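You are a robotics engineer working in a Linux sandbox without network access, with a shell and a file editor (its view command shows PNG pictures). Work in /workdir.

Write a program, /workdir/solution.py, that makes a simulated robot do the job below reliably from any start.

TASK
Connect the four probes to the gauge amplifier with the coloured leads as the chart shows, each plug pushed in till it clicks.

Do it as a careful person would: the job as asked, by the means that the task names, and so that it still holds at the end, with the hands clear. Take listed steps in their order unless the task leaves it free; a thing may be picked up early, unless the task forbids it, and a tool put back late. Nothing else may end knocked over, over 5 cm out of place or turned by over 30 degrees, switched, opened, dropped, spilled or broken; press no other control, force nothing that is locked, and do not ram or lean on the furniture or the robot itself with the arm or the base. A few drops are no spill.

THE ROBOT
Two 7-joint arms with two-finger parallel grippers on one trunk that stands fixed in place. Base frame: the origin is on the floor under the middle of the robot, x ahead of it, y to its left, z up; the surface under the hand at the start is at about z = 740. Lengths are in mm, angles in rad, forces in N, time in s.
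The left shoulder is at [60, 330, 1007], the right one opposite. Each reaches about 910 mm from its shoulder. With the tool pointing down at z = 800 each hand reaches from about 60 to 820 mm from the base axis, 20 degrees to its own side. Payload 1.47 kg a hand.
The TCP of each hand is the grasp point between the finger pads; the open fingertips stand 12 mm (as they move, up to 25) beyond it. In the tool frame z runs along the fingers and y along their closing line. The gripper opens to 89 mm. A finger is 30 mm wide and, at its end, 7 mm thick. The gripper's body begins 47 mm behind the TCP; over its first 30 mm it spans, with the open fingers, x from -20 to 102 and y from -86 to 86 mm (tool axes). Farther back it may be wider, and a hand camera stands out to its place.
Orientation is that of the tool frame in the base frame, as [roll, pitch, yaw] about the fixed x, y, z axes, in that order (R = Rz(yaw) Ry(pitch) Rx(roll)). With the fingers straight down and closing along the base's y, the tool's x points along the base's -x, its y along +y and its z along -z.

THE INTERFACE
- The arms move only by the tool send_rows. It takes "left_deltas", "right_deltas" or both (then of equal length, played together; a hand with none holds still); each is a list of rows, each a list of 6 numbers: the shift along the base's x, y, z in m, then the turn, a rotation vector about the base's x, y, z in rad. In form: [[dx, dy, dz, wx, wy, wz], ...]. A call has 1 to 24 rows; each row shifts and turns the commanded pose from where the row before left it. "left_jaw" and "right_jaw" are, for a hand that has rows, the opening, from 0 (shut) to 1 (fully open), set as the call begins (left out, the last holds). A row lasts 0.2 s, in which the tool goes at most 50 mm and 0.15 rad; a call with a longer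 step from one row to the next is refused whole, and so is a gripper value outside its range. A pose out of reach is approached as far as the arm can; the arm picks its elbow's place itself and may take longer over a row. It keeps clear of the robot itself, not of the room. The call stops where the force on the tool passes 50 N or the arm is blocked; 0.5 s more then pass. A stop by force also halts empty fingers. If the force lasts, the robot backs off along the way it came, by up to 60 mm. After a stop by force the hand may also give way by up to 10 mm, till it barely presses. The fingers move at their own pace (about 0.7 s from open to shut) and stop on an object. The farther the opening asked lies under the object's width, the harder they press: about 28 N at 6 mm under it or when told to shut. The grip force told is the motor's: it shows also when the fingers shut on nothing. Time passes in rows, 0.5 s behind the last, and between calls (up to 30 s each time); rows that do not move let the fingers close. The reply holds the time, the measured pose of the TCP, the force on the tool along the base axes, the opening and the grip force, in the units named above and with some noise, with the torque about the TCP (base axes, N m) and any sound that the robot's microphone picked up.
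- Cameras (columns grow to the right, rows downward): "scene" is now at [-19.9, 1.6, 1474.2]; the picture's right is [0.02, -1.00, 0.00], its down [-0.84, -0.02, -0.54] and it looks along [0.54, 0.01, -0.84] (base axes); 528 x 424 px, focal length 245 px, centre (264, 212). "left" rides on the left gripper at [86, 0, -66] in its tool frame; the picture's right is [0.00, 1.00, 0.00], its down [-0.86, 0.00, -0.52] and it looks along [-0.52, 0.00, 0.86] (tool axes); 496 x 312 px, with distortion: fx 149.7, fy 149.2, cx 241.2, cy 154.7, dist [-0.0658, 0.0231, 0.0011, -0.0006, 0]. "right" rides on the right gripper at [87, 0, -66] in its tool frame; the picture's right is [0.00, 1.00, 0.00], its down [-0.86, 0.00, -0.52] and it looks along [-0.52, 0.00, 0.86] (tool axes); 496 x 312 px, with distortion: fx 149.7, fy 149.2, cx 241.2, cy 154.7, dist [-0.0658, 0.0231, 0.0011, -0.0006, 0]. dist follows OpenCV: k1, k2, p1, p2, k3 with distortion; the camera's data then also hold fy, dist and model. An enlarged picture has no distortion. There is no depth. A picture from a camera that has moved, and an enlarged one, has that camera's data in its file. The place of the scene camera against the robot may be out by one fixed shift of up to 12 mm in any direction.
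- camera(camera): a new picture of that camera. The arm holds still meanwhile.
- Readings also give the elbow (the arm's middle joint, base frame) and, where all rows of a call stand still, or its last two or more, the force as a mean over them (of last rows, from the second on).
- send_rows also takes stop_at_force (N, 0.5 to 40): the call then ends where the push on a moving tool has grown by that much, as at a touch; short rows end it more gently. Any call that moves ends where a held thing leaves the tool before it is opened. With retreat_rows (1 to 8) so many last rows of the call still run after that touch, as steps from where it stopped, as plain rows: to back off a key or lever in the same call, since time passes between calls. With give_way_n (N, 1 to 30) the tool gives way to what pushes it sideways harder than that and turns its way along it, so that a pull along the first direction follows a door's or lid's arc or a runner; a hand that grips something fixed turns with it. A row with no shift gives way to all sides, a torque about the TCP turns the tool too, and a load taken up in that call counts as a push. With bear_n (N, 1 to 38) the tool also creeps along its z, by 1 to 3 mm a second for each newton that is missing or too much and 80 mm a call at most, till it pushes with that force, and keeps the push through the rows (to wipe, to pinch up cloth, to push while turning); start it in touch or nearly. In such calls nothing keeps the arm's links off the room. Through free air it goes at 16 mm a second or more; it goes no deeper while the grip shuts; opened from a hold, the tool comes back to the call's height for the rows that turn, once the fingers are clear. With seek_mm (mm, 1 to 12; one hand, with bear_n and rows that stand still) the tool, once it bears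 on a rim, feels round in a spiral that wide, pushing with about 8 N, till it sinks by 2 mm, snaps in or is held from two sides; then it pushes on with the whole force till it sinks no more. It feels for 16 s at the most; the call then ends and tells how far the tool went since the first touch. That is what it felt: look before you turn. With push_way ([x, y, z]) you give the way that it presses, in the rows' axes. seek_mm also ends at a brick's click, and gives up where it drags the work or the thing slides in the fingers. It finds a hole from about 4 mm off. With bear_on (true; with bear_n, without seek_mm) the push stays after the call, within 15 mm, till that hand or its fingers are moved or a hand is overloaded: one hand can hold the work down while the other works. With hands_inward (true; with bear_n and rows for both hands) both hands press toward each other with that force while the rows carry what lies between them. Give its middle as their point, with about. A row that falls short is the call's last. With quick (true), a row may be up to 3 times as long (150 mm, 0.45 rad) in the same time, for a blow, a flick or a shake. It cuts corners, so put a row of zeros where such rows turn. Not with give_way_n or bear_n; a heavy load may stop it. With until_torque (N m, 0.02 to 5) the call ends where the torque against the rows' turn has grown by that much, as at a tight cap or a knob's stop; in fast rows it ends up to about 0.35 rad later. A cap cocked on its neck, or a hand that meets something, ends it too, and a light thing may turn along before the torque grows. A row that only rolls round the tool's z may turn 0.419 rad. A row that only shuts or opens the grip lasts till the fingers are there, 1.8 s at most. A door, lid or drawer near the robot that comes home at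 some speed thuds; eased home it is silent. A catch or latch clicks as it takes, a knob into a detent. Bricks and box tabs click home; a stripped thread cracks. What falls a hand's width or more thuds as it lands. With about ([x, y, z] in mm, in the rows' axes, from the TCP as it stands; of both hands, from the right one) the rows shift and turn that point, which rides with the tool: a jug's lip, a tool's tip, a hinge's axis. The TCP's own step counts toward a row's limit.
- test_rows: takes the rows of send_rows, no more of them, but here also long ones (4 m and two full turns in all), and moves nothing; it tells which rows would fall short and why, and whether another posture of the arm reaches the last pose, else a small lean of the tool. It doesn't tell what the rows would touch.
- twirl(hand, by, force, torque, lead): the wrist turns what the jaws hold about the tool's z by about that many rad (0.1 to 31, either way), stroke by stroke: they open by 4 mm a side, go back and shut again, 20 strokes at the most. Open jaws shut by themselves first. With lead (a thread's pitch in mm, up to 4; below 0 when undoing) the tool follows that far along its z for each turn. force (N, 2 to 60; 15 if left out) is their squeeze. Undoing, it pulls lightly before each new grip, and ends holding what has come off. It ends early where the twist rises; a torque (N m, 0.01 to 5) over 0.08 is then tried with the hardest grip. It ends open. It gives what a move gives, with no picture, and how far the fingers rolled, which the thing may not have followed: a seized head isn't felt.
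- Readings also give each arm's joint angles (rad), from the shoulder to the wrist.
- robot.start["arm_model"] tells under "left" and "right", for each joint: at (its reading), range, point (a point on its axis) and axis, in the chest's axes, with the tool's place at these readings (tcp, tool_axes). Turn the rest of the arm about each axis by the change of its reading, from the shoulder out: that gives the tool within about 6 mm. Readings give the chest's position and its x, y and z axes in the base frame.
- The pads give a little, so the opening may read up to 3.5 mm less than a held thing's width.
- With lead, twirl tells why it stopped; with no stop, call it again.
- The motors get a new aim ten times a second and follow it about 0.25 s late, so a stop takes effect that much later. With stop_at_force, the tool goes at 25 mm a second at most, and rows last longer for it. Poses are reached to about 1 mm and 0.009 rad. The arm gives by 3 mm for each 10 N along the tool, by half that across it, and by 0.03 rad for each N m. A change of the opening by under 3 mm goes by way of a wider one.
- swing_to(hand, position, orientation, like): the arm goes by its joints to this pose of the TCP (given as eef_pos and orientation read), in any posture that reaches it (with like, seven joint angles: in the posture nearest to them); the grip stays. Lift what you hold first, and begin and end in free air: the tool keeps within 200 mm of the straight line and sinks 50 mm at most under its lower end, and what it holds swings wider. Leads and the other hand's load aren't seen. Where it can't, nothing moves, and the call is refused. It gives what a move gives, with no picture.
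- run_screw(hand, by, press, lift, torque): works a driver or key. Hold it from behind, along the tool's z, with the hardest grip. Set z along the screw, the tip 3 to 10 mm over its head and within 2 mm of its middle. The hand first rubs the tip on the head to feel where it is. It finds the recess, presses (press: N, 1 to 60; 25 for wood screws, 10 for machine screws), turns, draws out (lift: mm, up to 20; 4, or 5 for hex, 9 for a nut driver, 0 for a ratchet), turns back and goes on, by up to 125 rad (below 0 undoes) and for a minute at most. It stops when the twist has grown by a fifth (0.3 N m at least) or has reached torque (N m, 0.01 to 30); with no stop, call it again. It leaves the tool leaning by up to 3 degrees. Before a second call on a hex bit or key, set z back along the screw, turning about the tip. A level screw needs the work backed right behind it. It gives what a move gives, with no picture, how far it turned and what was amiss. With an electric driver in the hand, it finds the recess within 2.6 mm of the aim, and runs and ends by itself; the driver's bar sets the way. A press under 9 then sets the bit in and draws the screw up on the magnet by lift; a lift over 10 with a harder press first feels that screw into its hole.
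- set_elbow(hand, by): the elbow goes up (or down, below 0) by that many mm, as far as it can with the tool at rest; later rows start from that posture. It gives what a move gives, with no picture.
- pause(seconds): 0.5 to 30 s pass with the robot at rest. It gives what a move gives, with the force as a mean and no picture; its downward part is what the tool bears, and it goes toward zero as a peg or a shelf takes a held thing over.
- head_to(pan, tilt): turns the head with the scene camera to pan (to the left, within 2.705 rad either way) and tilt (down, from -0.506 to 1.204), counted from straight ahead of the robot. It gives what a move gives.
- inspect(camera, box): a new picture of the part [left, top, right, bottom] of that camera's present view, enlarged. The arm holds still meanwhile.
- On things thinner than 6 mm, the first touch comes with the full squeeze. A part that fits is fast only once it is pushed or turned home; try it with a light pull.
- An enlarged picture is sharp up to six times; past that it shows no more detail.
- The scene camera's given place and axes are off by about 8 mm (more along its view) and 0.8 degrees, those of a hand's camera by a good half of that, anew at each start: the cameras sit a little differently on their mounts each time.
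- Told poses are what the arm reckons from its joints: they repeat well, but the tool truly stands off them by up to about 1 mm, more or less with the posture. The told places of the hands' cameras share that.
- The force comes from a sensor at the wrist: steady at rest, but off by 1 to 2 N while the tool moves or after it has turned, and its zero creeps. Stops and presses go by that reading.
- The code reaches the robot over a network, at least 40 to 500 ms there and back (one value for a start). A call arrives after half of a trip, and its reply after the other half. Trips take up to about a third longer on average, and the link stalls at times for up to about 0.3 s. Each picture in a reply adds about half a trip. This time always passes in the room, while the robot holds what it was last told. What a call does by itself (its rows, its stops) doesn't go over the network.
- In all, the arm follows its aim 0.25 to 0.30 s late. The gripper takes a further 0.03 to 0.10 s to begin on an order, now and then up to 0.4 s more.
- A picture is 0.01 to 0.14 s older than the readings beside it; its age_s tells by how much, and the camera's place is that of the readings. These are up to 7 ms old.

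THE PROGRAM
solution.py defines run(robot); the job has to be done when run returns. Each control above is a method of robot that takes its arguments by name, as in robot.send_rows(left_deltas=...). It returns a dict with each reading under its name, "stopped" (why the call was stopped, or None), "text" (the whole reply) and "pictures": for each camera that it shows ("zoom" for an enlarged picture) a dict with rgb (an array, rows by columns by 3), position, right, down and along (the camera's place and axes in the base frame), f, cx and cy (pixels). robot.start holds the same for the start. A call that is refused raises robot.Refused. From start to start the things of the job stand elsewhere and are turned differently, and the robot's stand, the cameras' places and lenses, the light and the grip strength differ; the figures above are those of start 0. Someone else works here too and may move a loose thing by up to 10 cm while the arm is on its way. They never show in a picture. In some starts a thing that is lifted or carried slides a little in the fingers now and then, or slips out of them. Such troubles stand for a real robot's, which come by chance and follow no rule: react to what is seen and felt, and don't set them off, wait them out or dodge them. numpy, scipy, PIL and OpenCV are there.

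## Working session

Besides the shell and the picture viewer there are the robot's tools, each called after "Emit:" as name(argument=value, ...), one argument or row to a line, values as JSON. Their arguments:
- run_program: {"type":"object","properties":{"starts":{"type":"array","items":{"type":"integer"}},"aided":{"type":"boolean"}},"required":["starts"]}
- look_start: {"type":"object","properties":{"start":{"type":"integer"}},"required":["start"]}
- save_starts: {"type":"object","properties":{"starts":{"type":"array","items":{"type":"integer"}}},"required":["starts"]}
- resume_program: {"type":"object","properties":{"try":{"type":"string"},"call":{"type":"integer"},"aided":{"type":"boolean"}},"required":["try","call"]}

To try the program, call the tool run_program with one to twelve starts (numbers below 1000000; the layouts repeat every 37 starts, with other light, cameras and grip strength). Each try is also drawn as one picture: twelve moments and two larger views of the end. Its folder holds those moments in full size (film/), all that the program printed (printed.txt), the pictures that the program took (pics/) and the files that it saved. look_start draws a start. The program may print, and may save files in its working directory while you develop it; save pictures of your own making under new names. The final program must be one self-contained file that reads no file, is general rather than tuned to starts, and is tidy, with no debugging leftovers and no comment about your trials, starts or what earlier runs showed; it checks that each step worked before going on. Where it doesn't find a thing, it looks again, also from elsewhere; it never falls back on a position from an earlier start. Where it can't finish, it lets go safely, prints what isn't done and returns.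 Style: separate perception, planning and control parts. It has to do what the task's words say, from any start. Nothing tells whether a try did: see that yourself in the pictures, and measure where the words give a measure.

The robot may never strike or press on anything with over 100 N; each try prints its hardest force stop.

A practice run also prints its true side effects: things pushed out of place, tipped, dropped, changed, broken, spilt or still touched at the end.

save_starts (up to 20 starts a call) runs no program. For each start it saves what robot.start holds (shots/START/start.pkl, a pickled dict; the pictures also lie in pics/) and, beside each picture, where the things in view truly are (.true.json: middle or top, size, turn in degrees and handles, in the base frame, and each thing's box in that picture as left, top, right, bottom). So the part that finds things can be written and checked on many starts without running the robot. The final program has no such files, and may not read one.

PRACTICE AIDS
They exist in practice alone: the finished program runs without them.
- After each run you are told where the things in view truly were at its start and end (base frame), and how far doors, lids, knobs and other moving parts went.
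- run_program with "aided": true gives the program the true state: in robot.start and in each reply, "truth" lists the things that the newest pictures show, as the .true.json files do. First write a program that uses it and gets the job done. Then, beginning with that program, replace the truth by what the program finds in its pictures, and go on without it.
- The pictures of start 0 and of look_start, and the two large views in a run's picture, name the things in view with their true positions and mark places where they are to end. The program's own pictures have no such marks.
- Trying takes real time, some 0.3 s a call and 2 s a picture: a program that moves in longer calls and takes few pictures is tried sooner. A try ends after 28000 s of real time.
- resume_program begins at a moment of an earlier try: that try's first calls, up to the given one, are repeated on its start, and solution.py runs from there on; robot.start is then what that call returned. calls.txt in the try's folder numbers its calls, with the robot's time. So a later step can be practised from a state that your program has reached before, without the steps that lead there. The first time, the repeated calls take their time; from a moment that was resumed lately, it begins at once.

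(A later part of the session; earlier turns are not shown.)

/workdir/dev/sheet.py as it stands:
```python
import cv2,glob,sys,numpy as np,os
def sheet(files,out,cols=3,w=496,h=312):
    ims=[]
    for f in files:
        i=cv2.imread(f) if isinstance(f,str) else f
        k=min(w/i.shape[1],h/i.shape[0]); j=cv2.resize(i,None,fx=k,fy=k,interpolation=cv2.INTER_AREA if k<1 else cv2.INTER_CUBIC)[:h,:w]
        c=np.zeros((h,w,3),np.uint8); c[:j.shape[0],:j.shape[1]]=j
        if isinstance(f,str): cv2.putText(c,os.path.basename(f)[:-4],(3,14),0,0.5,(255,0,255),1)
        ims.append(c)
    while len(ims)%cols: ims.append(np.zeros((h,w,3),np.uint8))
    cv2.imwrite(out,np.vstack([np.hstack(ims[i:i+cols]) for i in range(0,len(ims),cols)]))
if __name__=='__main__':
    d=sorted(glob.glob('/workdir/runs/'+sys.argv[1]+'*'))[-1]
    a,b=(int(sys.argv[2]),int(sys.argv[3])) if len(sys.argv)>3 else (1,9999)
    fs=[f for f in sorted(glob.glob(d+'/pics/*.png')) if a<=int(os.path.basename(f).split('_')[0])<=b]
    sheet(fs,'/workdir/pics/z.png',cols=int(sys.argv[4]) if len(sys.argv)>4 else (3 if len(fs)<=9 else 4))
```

```bash
cd /workdir; head -c 600 runs/035_start226/calls.txt; grep -c "" runs/035_start226/calls.txt; grep -il "thud" runs/03[56]_*/*.txt
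```

```text
1 2.6 s send_rows
2 5.3 s send_rows
3 6.5 s head_to
4 6.6 s camera
5 6.8 s inspect
6 7.5 s inspect
7 11.9 s send_rows
8 12.0 s inspect
9 14.3 s send_rows
10 14.4 s inspect
11 16.2 s send_rows
12 16.3 s inspect
13 18.4 s send_rows
14 18.5 s inspect
15 20.9 s send_rows
16 21.0 s inspect
17 27.6 s send_rows
18 31.3 s send_rows
19 31.4 s inspect
20 33.8 s send_rows
21 33.9 s inspect
22 35.6 s send_rows
23 35.7 s inspect
24 37.8 s send_rows
25 38.0 s inspect
26 40.3 s send_rows
27 40.4 s inspect
28 48.0 s send_rows
29 49.6 s head_to
30 49.7 s camera
31 49.9 s inspect
32 50.6 s inspect
33 50.8 s ins287
```

Emit:
run_program(
  starts=[235,236,237,238,239,240,242,244,245,247,257,258],
)

```text
start 235: the program ran to its end; ended at 316 s after 182 calls; force stops 0; side effects: none; picture: runs/037_start235/film.png
truly, at the start (base frame, mm): red lead middle [474.0, -97.0, 742.0]; red plug middle [415.0, 181.0, 747.0], turned -169.0 degrees; red plug middle [544.0, -372.0, 747.0], turned 14.0 degrees; yellow lead middle [335.0, 120.0, 742.0]; yellow plug middle [365.0, 405.0, 747.0], turned 7.0 degrees; yellow plug middle [306.0, -164.0, 747.0], turned 4.0 degrees; blue lead middle [462.0, 98.0, 743.0]; blue plug middle [477.0, 370.0, 747.0], turned -175.0 degrees; blue plug middle [467.0, -164.0, 747.0], turned 24.0 degrees; green lead middle [328.0, -47.0, 743.0]; green plug middle [292.0, 208.0, 747.0], turned -13.0 degrees; green plug middle [404.0, -305.0, 747.0], turned 7.0 degrees; wiring chart middle [809.0, -10.0, 908.0], turned -90.0 degrees
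truly, at the end (base frame, mm): red lead middle [440.0, 30.0, 773.0]; red plug middle [541.0, 218.0, 846.0], turned -89.0 degrees; red plug middle [541.0, -160.0, 792.0], turned 106.0 degrees; yellow lead middle [406.0, 54.0, 778.0]; yellow plug middle [541.0, 166.0, 846.0], turned -90.0 degrees; yellow plug middle [541.0, -68.0, 791.0], turned 102.0 degrees; blue lead middle [443.0, -64.0, 774.0]; blue plug middle [541.0, 114.0, 846.0], turned -88.0 degrees; blue plug middle [541.0, -252.0, 792.0], turned 94.0 degrees; green lead middle [411.0, -18.0, 775.0]; green plug middle [541.0, 62.0, 846.0], turned -87.0 degrees; green plug middle [541.0, -114.0, 792.0], turned -88.0 degrees; data tag middle [410.0, 810.0, 757.0], turned -90.0 degrees
All four leads are connected as the chart shows.

start 236: the program ran to its end; ended at 486 s after 243 calls; force stops 0; side effects: none; picture: runs/037_start236/film.png
truly, at the start (base frame, mm): red lead middle [546.0, -193.0, 742.0]; red plug middle [564.0, 92.0, 747.0], turned 176.0 degrees; red plug middle [534.0, -478.0, 747.0], turned 1.0 degrees; yellow lead middle [397.0, -152.0, 742.0]; yellow plug middle [389.0, 134.0, 747.0], turned 5.0 degrees; yellow plug middle [406.0, -437.0, 747.0], turned 6.0 degrees; blue lead middle [512.0, -70.0, 743.0]; blue plug middle [519.0, 209.0, 747.0], turned -179.0 degrees; blue plug middle [499.0, -349.0, 747.0], turned -4.0 degrees; green lead middle [482.0, -95.0, 743.0]; green plug middle [439.0, 181.0, 747.0], turned 11.0 degrees; green plug middle [541.0, -366.0, 747.0], turned -162.0 degrees
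truly, at the end (base frame, mm): red lead middle [490.0, -34.0, 780.0]; red plug middle [591.0, 168.0, 846.0], turned -87.0 degrees; red plug middle [591.0, -210.0, 792.0], turned 90.0 degrees; yellow lead middle [458.0, 10.0, 777.0]; yellow plug middle [591.0, 116.0, 846.0], turned -85.0 degrees; yellow plug middle [591.0, -118.0, 792.0], turned 92.0 degrees; blue lead middle [491.0, -111.0, 776.0]; blue plug middle [591.0, 64.0, 846.0], turned 85.0 degrees; blue plug middle [591.0, -301.0, 792.0], turned 83.0 degrees; green lead middle [483.0, -82.0, 774.0]; green plug middle [591.0, 12.0, 846.0], turned -91.0 degrees; green plug middle [591.0, -164.0, 792.0], turned 90.0 degrees; data tag middle [460.0, 760.0, 757.0], turned -90.0 degrees; rest post middle [535.0, 760.0, 778.0], turned -90.0 degrees
All four leads are connected as the chart shows.

start 237: the program ran to its end; ended at 388 s after 235 calls; force stops 0; side effects: none; picture: runs/037_start237/film.png
truly, at the start (base frame, mm): red lead middle [448.0, 82.0, 742.0]; red plug middle [452.0, 369.0, 747.0], turned 179.0 degrees; red plug middle [449.0, -203.0, 747.0], turned 1.0 degrees; yellow lead middle [310.0, -138.0, 743.0]; yellow plug middle [259.0, 141.0, 747.0], turned 11.0 degrees; yellow plug middle [365.0, -415.0, 747.0], turned -177.0 degrees; blue lead middle [406.0, -93.0, 743.0]; blue plug middle [396.0, 184.0, 747.0], turned -178.0 degrees; blue plug middle [420.0, -370.0, 747.0], turned 3.0 degrees; green lead middle [352.0, -30.0, 743.0]; green plug middle [353.0, 246.0, 747.0], turned 1.0 degrees; green plug middle [351.0, -303.0, 748.0], turned -158.0 degrees; wiring chart middle [759.0, -10.0, 908.0], turned -90.0 degrees
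truly, at the end (base frame, mm): red lead middle [395.0, 25.0, 773.0]; red plug middle [491.0, 218.0, 846.0], turned -89.0 degrees; red plug middle [491.0, -160.0, 792.0], turned 90.0 degrees; yellow lead middle [357.0, 56.0, 777.0]; yellow plug middle [491.0, 166.0, 846.0], turned 115.0 degrees; yellow plug middle [491.0, -68.0, 792.0], turned -91.0 degrees; blue lead middle [391.0, -66.0, 775.0]; blue plug middle [491.0, 114.0, 846.0], turned 85.0 degrees; blue plug middle [491.0, -252.0, 792.0], turned 75.0 degrees; green lead middle [366.0, 0.0, 777.0]; green plug middle [491.0, 62.0, 846.0], turned -92.0 degrees; green plug middle [491.0, -114.0, 792.0], turned -93.0 degrees; rest post middle [435.0, 810.0, 778.0], turned -90.0 degrees; data tag middle [360.0, 810.0, 757.0], turned -90.0 degrees
All four leads are connected as the chart shows.

start 238: the program ran to its end; ended at 416 s after 224 calls; force stops 0; side effects: none; picture: runs/037_start238/film.png
truly, at the start (base frame, mm): red lead middle [432.0, -133.0, 742.0]; red plug middle [460.0, 151.0, 747.0], turned -9.0 degrees; red plug middle [413.0, -418.0, 747.0], turned -1.0 degrees; yellow lead middle [257.0, -14.0, 742.0]; yellow plug middle [237.0, 271.0, 747.0], turned 8.0 degrees; yellow plug middle [278.0, -299.0, 747.0], turned 8.0 degrees; blue lead middle [464.0, -92.0, 744.0]; blue plug middle [445.0, 183.0, 749.0], turned -3.0 degrees; blue plug middle [453.0, -368.0, 747.0], turned 178.0 degrees; green lead middle [325.0, -125.0, 742.0]; green plug middle [332.0, 154.0, 747.0], turned 163.0 degrees; green plug middle [319.0, -402.0, 747.0], turned 2.0 degrees; wiring chart middle [763.0, -21.0, 908.0], turned -90.0 degrees
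truly, at the end (base frame, mm): red lead middle [396.0, -26.0, 774.0]; red plug middle [491.0, 168.0, 846.0], turned -92.0 degrees; red plug middle [491.0, -210.0, 792.0], turned 79.0 degrees; yellow lead middle [357.0, 13.0, 778.0]; yellow plug middle [491.0, -118.0, 792.0], turned -89.0 degrees; blue lead middle [391.0, -116.0, 775.0]; blue plug middle [491.0, 64.0, 846.0], turned -90.0 degrees; blue plug middle [491.0, -302.0, 792.0], turned 92.0 degrees; green lead middle [361.0, -59.0, 777.0]; green plug middle [491.0, 12.0, 846.0], turned 91.0 degrees; green plug middle [491.0, -164.0, 793.0], turned -84.0 degrees; rest post middle [435.0, 760.0, 778.0], turned -90.0 degrees; data tag middle [360.0, 760.0, 757.0], turned -90.0 degrees
All four leads are connected as the chart shows.

start 239: the program ran to its end; ended at 364 s after 212 calls; force stops 0; side effects: none; picture: runs/037_start239/film.png
truly, at the start (base frame, mm): red lead middle [409.0, 18.0, 742.0]; red plug middle [467.0, 296.0, 747.0], turned 164.0 degrees; red plug middle [387.0, -265.0, 747.0], turned -2.0 degrees; yellow lead middle [275.0, -234.0, 742.0]; yellow plug middle [236.0, 49.0, 747.0], turned 12.0 degrees; yellow plug middle [315.0, -517.0, 747.0], turned 12.0 degrees; blue lead middle [433.0, -106.0, 743.0]; blue plug middle [458.0, 168.0, 747.0], turned 170.0 degrees; blue plug middle [412.0, -382.0, 747.0], turned -6.0 degrees; green lead middle [357.0, -153.0, 742.0]; green plug middle [343.0, 125.0, 747.0], turned 161.0 degrees; green plug middle [372.0, -430.0, 747.0], turned 7.0 degrees; wiring chart middle [763.0, -90.0, 908.0], turned -90.0 degrees
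truly, at the end (base frame, mm): red lead middle [389.0, -65.0, 772.0]; red plug middle [491.0, 118.0, 846.0], turned 60.0 degrees; red plug middle [491.0, -260.0, 792.0], turned -90.0 degrees; yellow lead middle [358.0, -37.0, 778.0]; yellow plug middle [491.0, -168.0, 792.0], turned -92.0 degrees; blue lead middle [390.0, -160.0, 778.0]; blue plug middle [491.0, 14.0, 846.0], turned 89.0 degrees; blue plug middle [491.0, -352.0, 792.0], turned -89.0 degrees; green lead middle [367.0, -117.0, 774.0]; green plug middle [491.0, -38.0, 846.0], turned -90.0 degrees; green plug middle [491.0, -214.0, 792.0], turned 87.0 degrees; rest post middle [435.0, 710.0, 778.0], turned -90.0 degrees; data tag middle [360.0, 710.0, 757.0], turned -90.0 degrees; rest post middle [435.0, 780.0, 778.0], turned -90.0 degrees; clamp sleeve middle [510.0, 780.0, 801.0], turned -90.0 degrees
All four leads are connected as the chart shows.

start 240: the program ran to its end; ended at 446 s after 236 calls; force stops 0; side effects: none; picture: runs/037_start240/film.png
truly, at the start (base frame, mm): red lead middle [455.0, 74.0, 742.0]; red plug middle [434.0, 360.0, 747.0], turned -176.0 degrees; red plug middle [479.0, -210.0, 747.0], turned 5.0 degrees; yellow lead middle [434.0, -63.0, 742.0]; yellow plug middle [376.0, 217.0, 747.0], turned 15.0 degrees; yellow plug middle [491.0, -342.0, 747.0], turned 15.0 degrees; blue lead middle [526.0, -16.0, 743.0]; blue plug middle [518.0, 261.0, 747.0], turned -179.0 degrees; blue plug middle [538.0, -294.0, 747.0], turned 3.0 degrees; green lead middle [569.0, -34.0, 742.0]; green plug middle [568.0, 245.0, 747.0], turned 165.0 degrees; green plug middle [571.0, -311.0, 747.0], turned 3.0 degrees
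truly, at the end (base frame, mm): red lead middle [489.0, 35.0, 773.0]; red plug middle [591.0, 218.0, 846.0], turned 83.0 degrees; red plug middle [591.0, -160.0, 792.0], turned -90.0 degrees; yellow lead middle [457.0, 63.0, 778.0]; yellow plug middle [591.0, 166.0, 846.0], turned 40.0 degrees; yellow plug middle [591.0, -68.0, 792.0], turned -91.0 degrees; blue lead middle [494.0, -62.0, 773.0]; blue plug middle [591.0, 114.0, 846.0], turned 74.0 degrees; blue plug middle [591.0, -252.0, 792.0], turned -90.0 degrees; green lead middle [463.0, -2.0, 776.0]; green plug middle [591.0, 62.0, 846.0], turned -74.0 degrees; green plug middle [591.0, -114.0, 792.0], turned -89.0 degrees
All four leads are connected as the chart shows.

start 242: the program ran to its end; ended at 454 s after 235 calls; force stops 0; side effects: none; picture: runs/037_start242/film.png
truly, at the start (base frame, mm): red lead middle [538.0, 0.0, 743.0]; red plug middle [524.0, 283.0, 747.0], turned -177.0 degrees; red plug middle [562.0, -284.0, 747.0], turned 2.0 degrees; yellow lead middle [364.0, -120.0, 743.0]; yellow plug middle [324.0, 161.0, 747.0], turned 10.0 degrees; yellow plug middle [416.0, -401.0, 747.0], turned 18.0 degrees; blue lead middle [522.0, -117.0, 743.0]; blue plug middle [547.0, 157.0, 747.0], turned 172.0 degrees; blue plug middle [510.0, -395.0, 747.0], turned -4.0 degrees; green lead middle [389.0, -33.0, 743.0]; green plug middle [375.0, 244.0, 747.0], turned 4.0 degrees; green plug middle [405.0, -307.0, 748.0], turned -155.0 degrees
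truly, at the end (base frame, mm): red lead middle [488.0, -14.0, 774.0]; red plug middle [591.0, 168.0, 846.0], turned -101.0 degrees; red plug middle [591.0, -210.0, 792.0], turned 90.0 degrees; yellow lead middle [458.0, 0.0, 779.0]; yellow plug middle [591.0, 116.0, 846.0], turned -92.0 degrees; yellow plug middle [591.0, -118.0, 792.0], turned -85.0 degrees; blue lead middle [494.0, -111.0, 774.0]; blue plug middle [591.0, 64.0, 846.0], turned -93.0 degrees; blue plug middle [591.0, -302.0, 792.0], turned 83.0 degrees; green lead middle [464.0, -49.0, 777.0]; green plug middle [591.0, 12.0, 846.0], turned -91.0 degrees; green plug middle [591.0, -164.0, 793.0], turned -86.0 degrees; data tag middle [460.0, 760.0, 757.0], turned -90.0 degrees; rest post middle [535.0, 760.0, 778.0], turned -90.0 degrees
All four leads are connected as the chart shows.

start 244: the program ran to its end; ended at 291 s after 169 calls; force stops 0; side effects: none; picture: runs/037_start244/film.png
truly, at the start (base frame, mm): red lead middle [378.0, -140.0, 742.0]; red plug middle [371.0, 147.0, 747.0], turned -177.0 degrees; red plug middle [422.0, -421.0, 747.0], turned 14.0 degrees; yellow lead middle [289.0, -93.0, 742.0]; yellow plug middle [301.0, 192.0, 747.0], turned 2.0 degrees; yellow plug middle [275.0, -379.0, 747.0], turned 2.0 degrees; blue lead middle [428.0, -48.0, 743.0]; blue plug middle [435.0, 228.0, 747.0], turned 178.0 degrees; blue plug middle [420.0, -324.0, 747.0], turned -2.0 degrees; green lead middle [326.0, 25.0, 742.0]; green plug middle [303.0, 302.0, 747.0], turned 162.0 degrees; green plug middle [350.0, -251.0, 747.0], turned 8.0 degrees; wiring chart middle [763.0, -55.0, 908.0], turned -91.0 degrees
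truly, at the end (base frame, mm): red lead middle [390.0, -21.0, 774.0]; red plug middle [491.0, 168.0, 846.0], turned -86.0 degrees; red plug middle [491.0, -210.0, 792.0], turned 87.0 degrees; yellow lead middle [357.0, 12.0, 778.0]; yellow plug middle [491.0, 116.0, 846.0], turned -81.0 degrees; yellow plug middle [491.0, -118.0, 792.0], turned -90.0 degrees; blue lead middle [395.0, -107.0, 773.0]; blue plug middle [491.0, 64.0, 846.0], turned 89.0 degrees; blue plug middle [491.0, -302.0, 792.0], turned -90.0 degrees; green lead middle [362.0, -58.0, 776.0]; green plug middle [491.0, 12.0, 846.0], turned -97.0 degrees; green plug middle [491.0, -164.0, 792.0], turned 92.0 degrees; rest post middle [435.0, 760.0, 778.0], turned -90.0 degrees; data tag middle [360.0, 760.0, 757.0], turned -90.0 degrees; clamp sleeve middle [510.0, 760.0, 801.0], turned -90.0 degrees
All four leads are connected as the chart shows.

start 245: the program ran to its end; ended at 515 s after 267 calls; force stops 0; side effects: none; picture: runs/037_start245/film.png
truly, at the start (base frame, mm): red lead middle [407.0, 92.0, 742.0]; red plug middle [445.0, 376.0, 747.0], turned 172.0 degrees; red plug middle [373.0, -191.0, 747.0], turned -6.0 degrees; yellow lead middle [331.0, 72.0, 742.0]; yellow plug middle [355.0, 357.0, 747.0], turned -1.0 degrees; yellow plug middle [307.0, -213.0, 747.0], turned -1.0 degrees; blue lead middle [468.0, 88.0, 742.0]; blue plug middle [504.0, 363.0, 747.0], turned 172.0 degrees; blue plug middle [433.0, -186.0, 747.0], turned -4.0 degrees; green lead middle [445.0, -70.0, 749.0]; green plug middle [454.0, 208.0, 747.0], turned -179.0 degrees; green plug middle [416.0, -344.0, 747.0], turned -9.0 degrees; wiring chart middle [761.0,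 52.0, 908.0], turned -88.0 degrees
truly, at the end (base frame, mm): red lead middle [388.0, 37.0, 774.0]; red plug middle [491.0, 218.0, 846.0], turned 94.0 degrees; red plug middle [491.0, -160.0, 792.0], turned -85.0 degrees; yellow lead middle [356.0, 53.0, 779.0]; yellow plug middle [491.0, 166.0, 846.0], turned -89.0 degrees; yellow plug middle [491.0, -68.0, 792.0], turned -34.0 degrees; blue lead middle [394.0, -58.0, 773.0]; blue plug middle [491.0, 114.0, 846.0], turned 80.0 degrees; blue plug middle [491.0, -252.0, 793.0], turned -87.0 degrees; green lead middle [357.0, -26.0, 781.0]; green plug middle [491.0, 62.0, 846.0], turned -91.0 degrees; green plug middle [491.0, -114.0, 793.0], turned 95.0 degrees; rest post middle [435.0, 810.0, 778.0], turned -90.0 degrees; data tag middle [360.0, 810.0, 757.0], turned -90.0 degrees
All four leads are connected as the chart shows.

start 247: the program ran to its end; ended at 420 s after 208 calls; force stops 0; side effects: none; picture: runs/037_start247/film.png
truly, at the start (base frame, mm): red lead middle [469.0, -87.0, 742.0]; red plug middle [484.0, 199.0, 747.0], turned 177.0 degrees; red plug middle [458.0, -372.0, 747.0], turned -2.0 degrees; yellow lead middle [419.0, 162.0, 742.0]; yellow plug middle [472.0, 442.0, 747.0], turned -10.0 degrees; yellow plug middle [349.0, -112.0, 747.0], turned -13.0 degrees; blue lead middle [516.0, -22.0, 743.0]; blue plug middle [520.0, 256.0, 747.0], turned 179.0 degrees; blue plug middle [516.0, -300.0, 747.0], turned 0.0 degrees; green lead middle [365.0, 16.0, 746.0]; green plug middle [340.0, 292.0, 747.0], turned -174.0 degrees; green plug middle [404.0, -256.0, 747.0], turned 8.0 degrees; wiring chart middle [815.0, 43.0, 908.0], turned -90.0 degrees
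truly, at the end (base frame, mm): red lead middle [444.0, 74.0, 773.0]; red plug middle [541.0, 268.0, 846.0], turned -90.0 degrees; red plug middle [541.0, -110.0, 792.0], turned 80.0 degrees; yellow lead middle [432.0, 135.0, 777.0]; yellow plug middle [541.0, 216.0, 846.0], turned -92.0 degrees; yellow plug middle [541.0, -18.0, 792.0], turned -80.0 degrees; blue lead middle [447.0, -16.0, 772.0]; blue plug middle [541.0, 164.0, 846.0], turned -94.0 degrees; blue plug middle [541.0, -202.0, 792.0], turned -93.0 degrees; green lead middle [414.0, 58.0, 783.0]; green plug middle [541.0, 112.0, 846.0], turned 4.0 degrees; green plug middle [541.0, -64.0, 792.0], turned -91.0 degrees
All four leads are connected as the chart shows.

start 257: the program ran to its end; ended at 428 s after 234 calls; force stops 0; side effects: none; picture: runs/037_start257/film.png
truly, at the start (base frame, mm): red lead middle [393.0, -158.0, 742.0]; red plug middle [394.0, 128.0, 747.0], turned 179.0 degrees; red plug middle [395.0, -443.0, 747.0], turned 1.0 degrees; yellow lead middle [265.0, -140.0, 742.0]; yellow plug middle [269.0, 146.0, 747.0], turned 3.0 degrees; yellow plug middle [261.0, -425.0, 747.0], turned 3.0 degrees; blue lead middle [456.0, -91.0, 743.0]; blue plug middle [453.0, 187.0, 747.0], turned -180.0 degrees; blue plug middle [463.0, -368.0, 747.0], turned 2.0 degrees; green lead middle [324.0, 13.0, 742.0]; green plug middle [332.0, 291.0, 747.0], turned 163.0 degrees; green plug middle [317.0, -264.0, 747.0], turned 2.0 degrees; wiring chart middle [769.0, -61.0, 908.0], turned -89.0 degrees
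truly, at the end (base frame, mm): red lead middle [393.0, -26.0, 774.0]; red plug middle [491.0, 168.0, 846.0], turned -91.0 degrees; red plug middle [491.0, -210.0, 792.0], turned 72.0 degrees; yellow lead middle [357.0, 13.0, 778.0]; yellow plug middle [491.0, 116.0, 846.0], turned -53.0 degrees; yellow plug middle [491.0, -118.0, 792.0], turned -90.0 degrees; blue lead middle [392.0, -116.0, 775.0]; blue plug middle [491.0, 64.0, 846.0], turned -89.0 degrees; blue plug middle [491.0, -302.0, 792.0], turned 94.0 degrees; green lead middle [361.0, -62.0, 776.0]; green plug middle [491.0, 12.0, 846.0], turned -92.0 degrees; green plug middle [491.0, -164.0, 792.0], turned 93.0 degrees; rest post middle [435.0, 760.0, 778.0], turned -90.0 degrees; data tag middle [360.0, 760.0, 757.0], turned -90.0 degrees; clamp sleeve middle [510.0, 760.0, 801.0], turned -90.0 degrees
The blue lead, left end: the fingers closed to 16 mm, not 14 mm.
All four leads are connected as the chart shows.

start 258: the program ran to its end; ended at 405 s after 205 calls; force stops 0; side effects: none; picture: runs/037_start258/film.png
truly, at the start (base frame, mm): red lead middle [470.0, -149.0, 743.0]; red plug middle [471.0, 134.0, 747.0], turned 178.0 degrees; red plug middle [475.0, -432.0, 747.0], turned 1.0 degrees; yellow lead middle [313.0, -92.0, 743.0]; yellow plug middle [251.0, 185.0, 747.0], turned -171.0 degrees; yellow plug middle [373.0, -369.0, 747.0], turned 10.0 degrees; blue lead middle [444.0, 9.0, 743.0]; blue plug middle [467.0, 285.0, 747.0], turned 175.0 degrees; blue plug middle [434.0, -268.0, 747.0], turned -3.0 degrees; green lead middle [313.0, -30.0, 742.0]; green plug middle [362.0, 241.0, 747.0], turned 24.0 degrees; green plug middle [242.0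, -289.0, 747.0], turned 6.0 degrees; wiring chart middle [759.0, -60.0, 908.0], turned -90.0 degrees
truly, at the end (base frame, mm): red lead middle [393.0, -31.0, 778.0]; red plug middle [491.0, 168.0, 846.0], turned -93.0 degrees; red plug middle [491.0, -210.0, 792.0], turned 87.0 degrees; yellow lead middle [358.0, 2.0, 778.0]; yellow plug middle [491.0, 116.0, 846.0], turned 85.0 degrees; yellow plug middle [491.0, -118.0, 792.0], turned -86.0 degrees; blue lead middle [396.0, -107.0, 772.0]; blue plug middle [491.0, 64.0, 846.0], turned -135.0 degrees; blue plug middle [491.0, -302.0, 793.0], turned -89.0 degrees; green lead middle [364.0, -48.0, 777.0]; green plug middle [491.0, 12.0, 846.0], turned 84.0 degrees; green plug middle [491.0, -164.0, 793.0], turned -85.0 degrees; rest post middle [435.0, 760.0, 778.0], turned -90.0 degrees; data tag middle [360.0, 760.0, 757.0], turned -90.0 degrees; clamp sleeve middle [510.0, 760.0, 801.0], turned -90.0 degrees
All four leads are connected as the chart shows.
```

Emit:
run_program(
  starts=[246],
)

```text
start 246: the program ran to its end; ended at 278 s after 168 calls; force stops 0; side effects: none; picture: runs/038_start246/film.png
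truly, at the start (base frame, mm): red lead middle [372.0, -94.0, 742.0]; red plug middle [380.0, 192.0, 747.0], turned 178.0 degrees; red plug middle [368.0, -380.0, 747.0], turned 0.0 degrees; yellow lead middle [242.0, -47.0, 742.0]; yellow plug middle [261.0, 238.0, 747.0], turned 0.0 degrees; yellow plug middle [224.0, -333.0, 747.0], turned 0.0 degrees; blue lead middle [423.0, 111.0, 743.0]; blue plug middle [435.0, 388.0, 747.0], turned 177.0 degrees; blue plug middle [416.0, -167.0, 747.0], turned -1.0 degrees; green lead middle [349.0, 37.0, 742.0]; green plug middle [382.0, 313.0, 747.0], turned 163.0 degrees; green plug middle [318.0, -239.0, 747.0], turned -4.0 degrees; wiring chart middle [769.0, -20.0, 908.0], turned -91.0 degrees
truly, at the end (base frame, mm): red lead middle [390.0, 30.0, 774.0]; red plug middle [491.0, 218.0, 846.0], turned -87.0 degrees; red plug middle [490.0, -160.0, 792.0], turned 85.0 degrees; yellow lead middle [357.0, 63.0, 778.0]; yellow plug middle [491.0, 166.0, 846.0], turned -59.0 degrees; yellow plug middle [491.0, -68.0, 792.0], turned -85.0 degrees; blue lead middle [393.0, -64.0, 774.0]; blue plug middle [491.0, 114.0, 846.0], turned -89.0 degrees; blue plug middle [490.0, -252.0, 792.0], turned 86.0 degrees; green lead middle [360.0, -12.0, 776.0]; green plug middle [491.0, 62.0, 846.0], turned 85.0 degrees; green plug middle [490.0, -114.0, 792.0], turned -88.0 degrees; rest post middle [435.0, 810.0, 778.0], turned -90.0 degrees; data tag middle [360.0, 810.0, 757.0], turned -90.0 degrees
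All four leads are connected as the chart shows.
```

```bash
cd /workdir && python3 - <<'E'
import glob,cv2,sys
sys.path.insert(0,'dev')
from sheet import sheet
ims=[]
for k in (-2,-1):
    for r in ('037_start238','037_start239','038_start246'):
        im=cv2.imread(sorted(glob.glob(f'runs/{r}/pics/*.png'))[k]); cv2.putText(im,r[-3:],(3,im.shape[0]-8),0,0.7,(255,0,255),2); ims.append(im)
sheet(ims,'pics/z.png',3,528,424)
E
cmp solution.py dev/final_035.py && cmp solution.py runs/038_start246/solution.py && echo same; cat runs/03[5-8]_*/printed.txt | sort | uniq -c
```

```text
same
     37 All four leads are connected as the chart shows.
      1 The blue lead, left end: the fingers closed to 16 mm, not 14 mm.
      2 The green lead, right end: something is under the fingers.
      1 The red lead, left end: the fingers closed to 0 mm, not 14 mm.
      1 The yellow lead, left end: the fingers closed to 3 mm, not 14 mm.
```

View /workdir/pics/z.png

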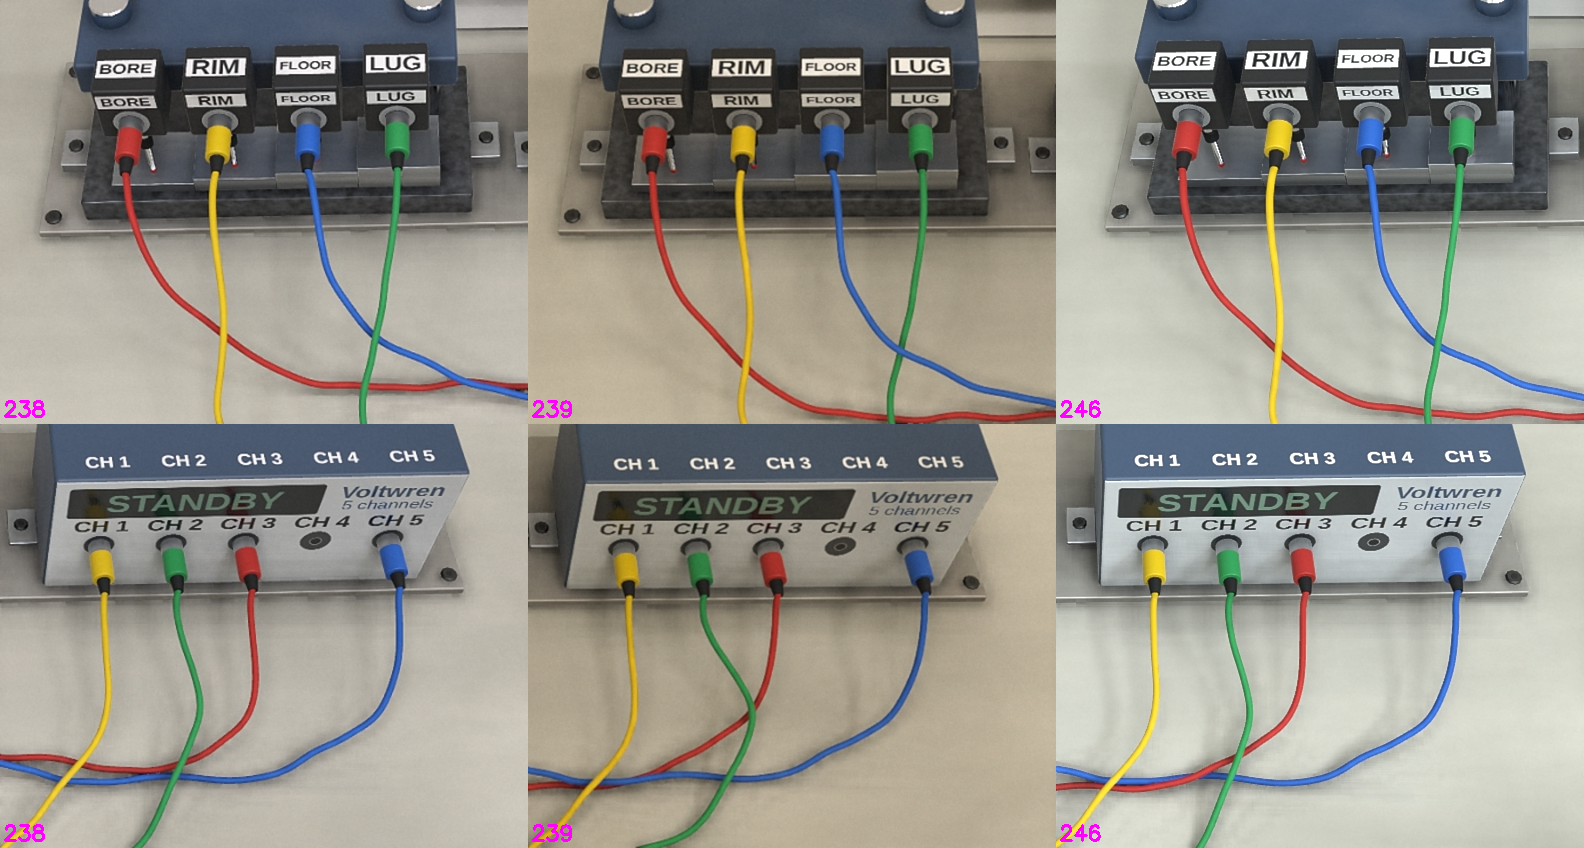

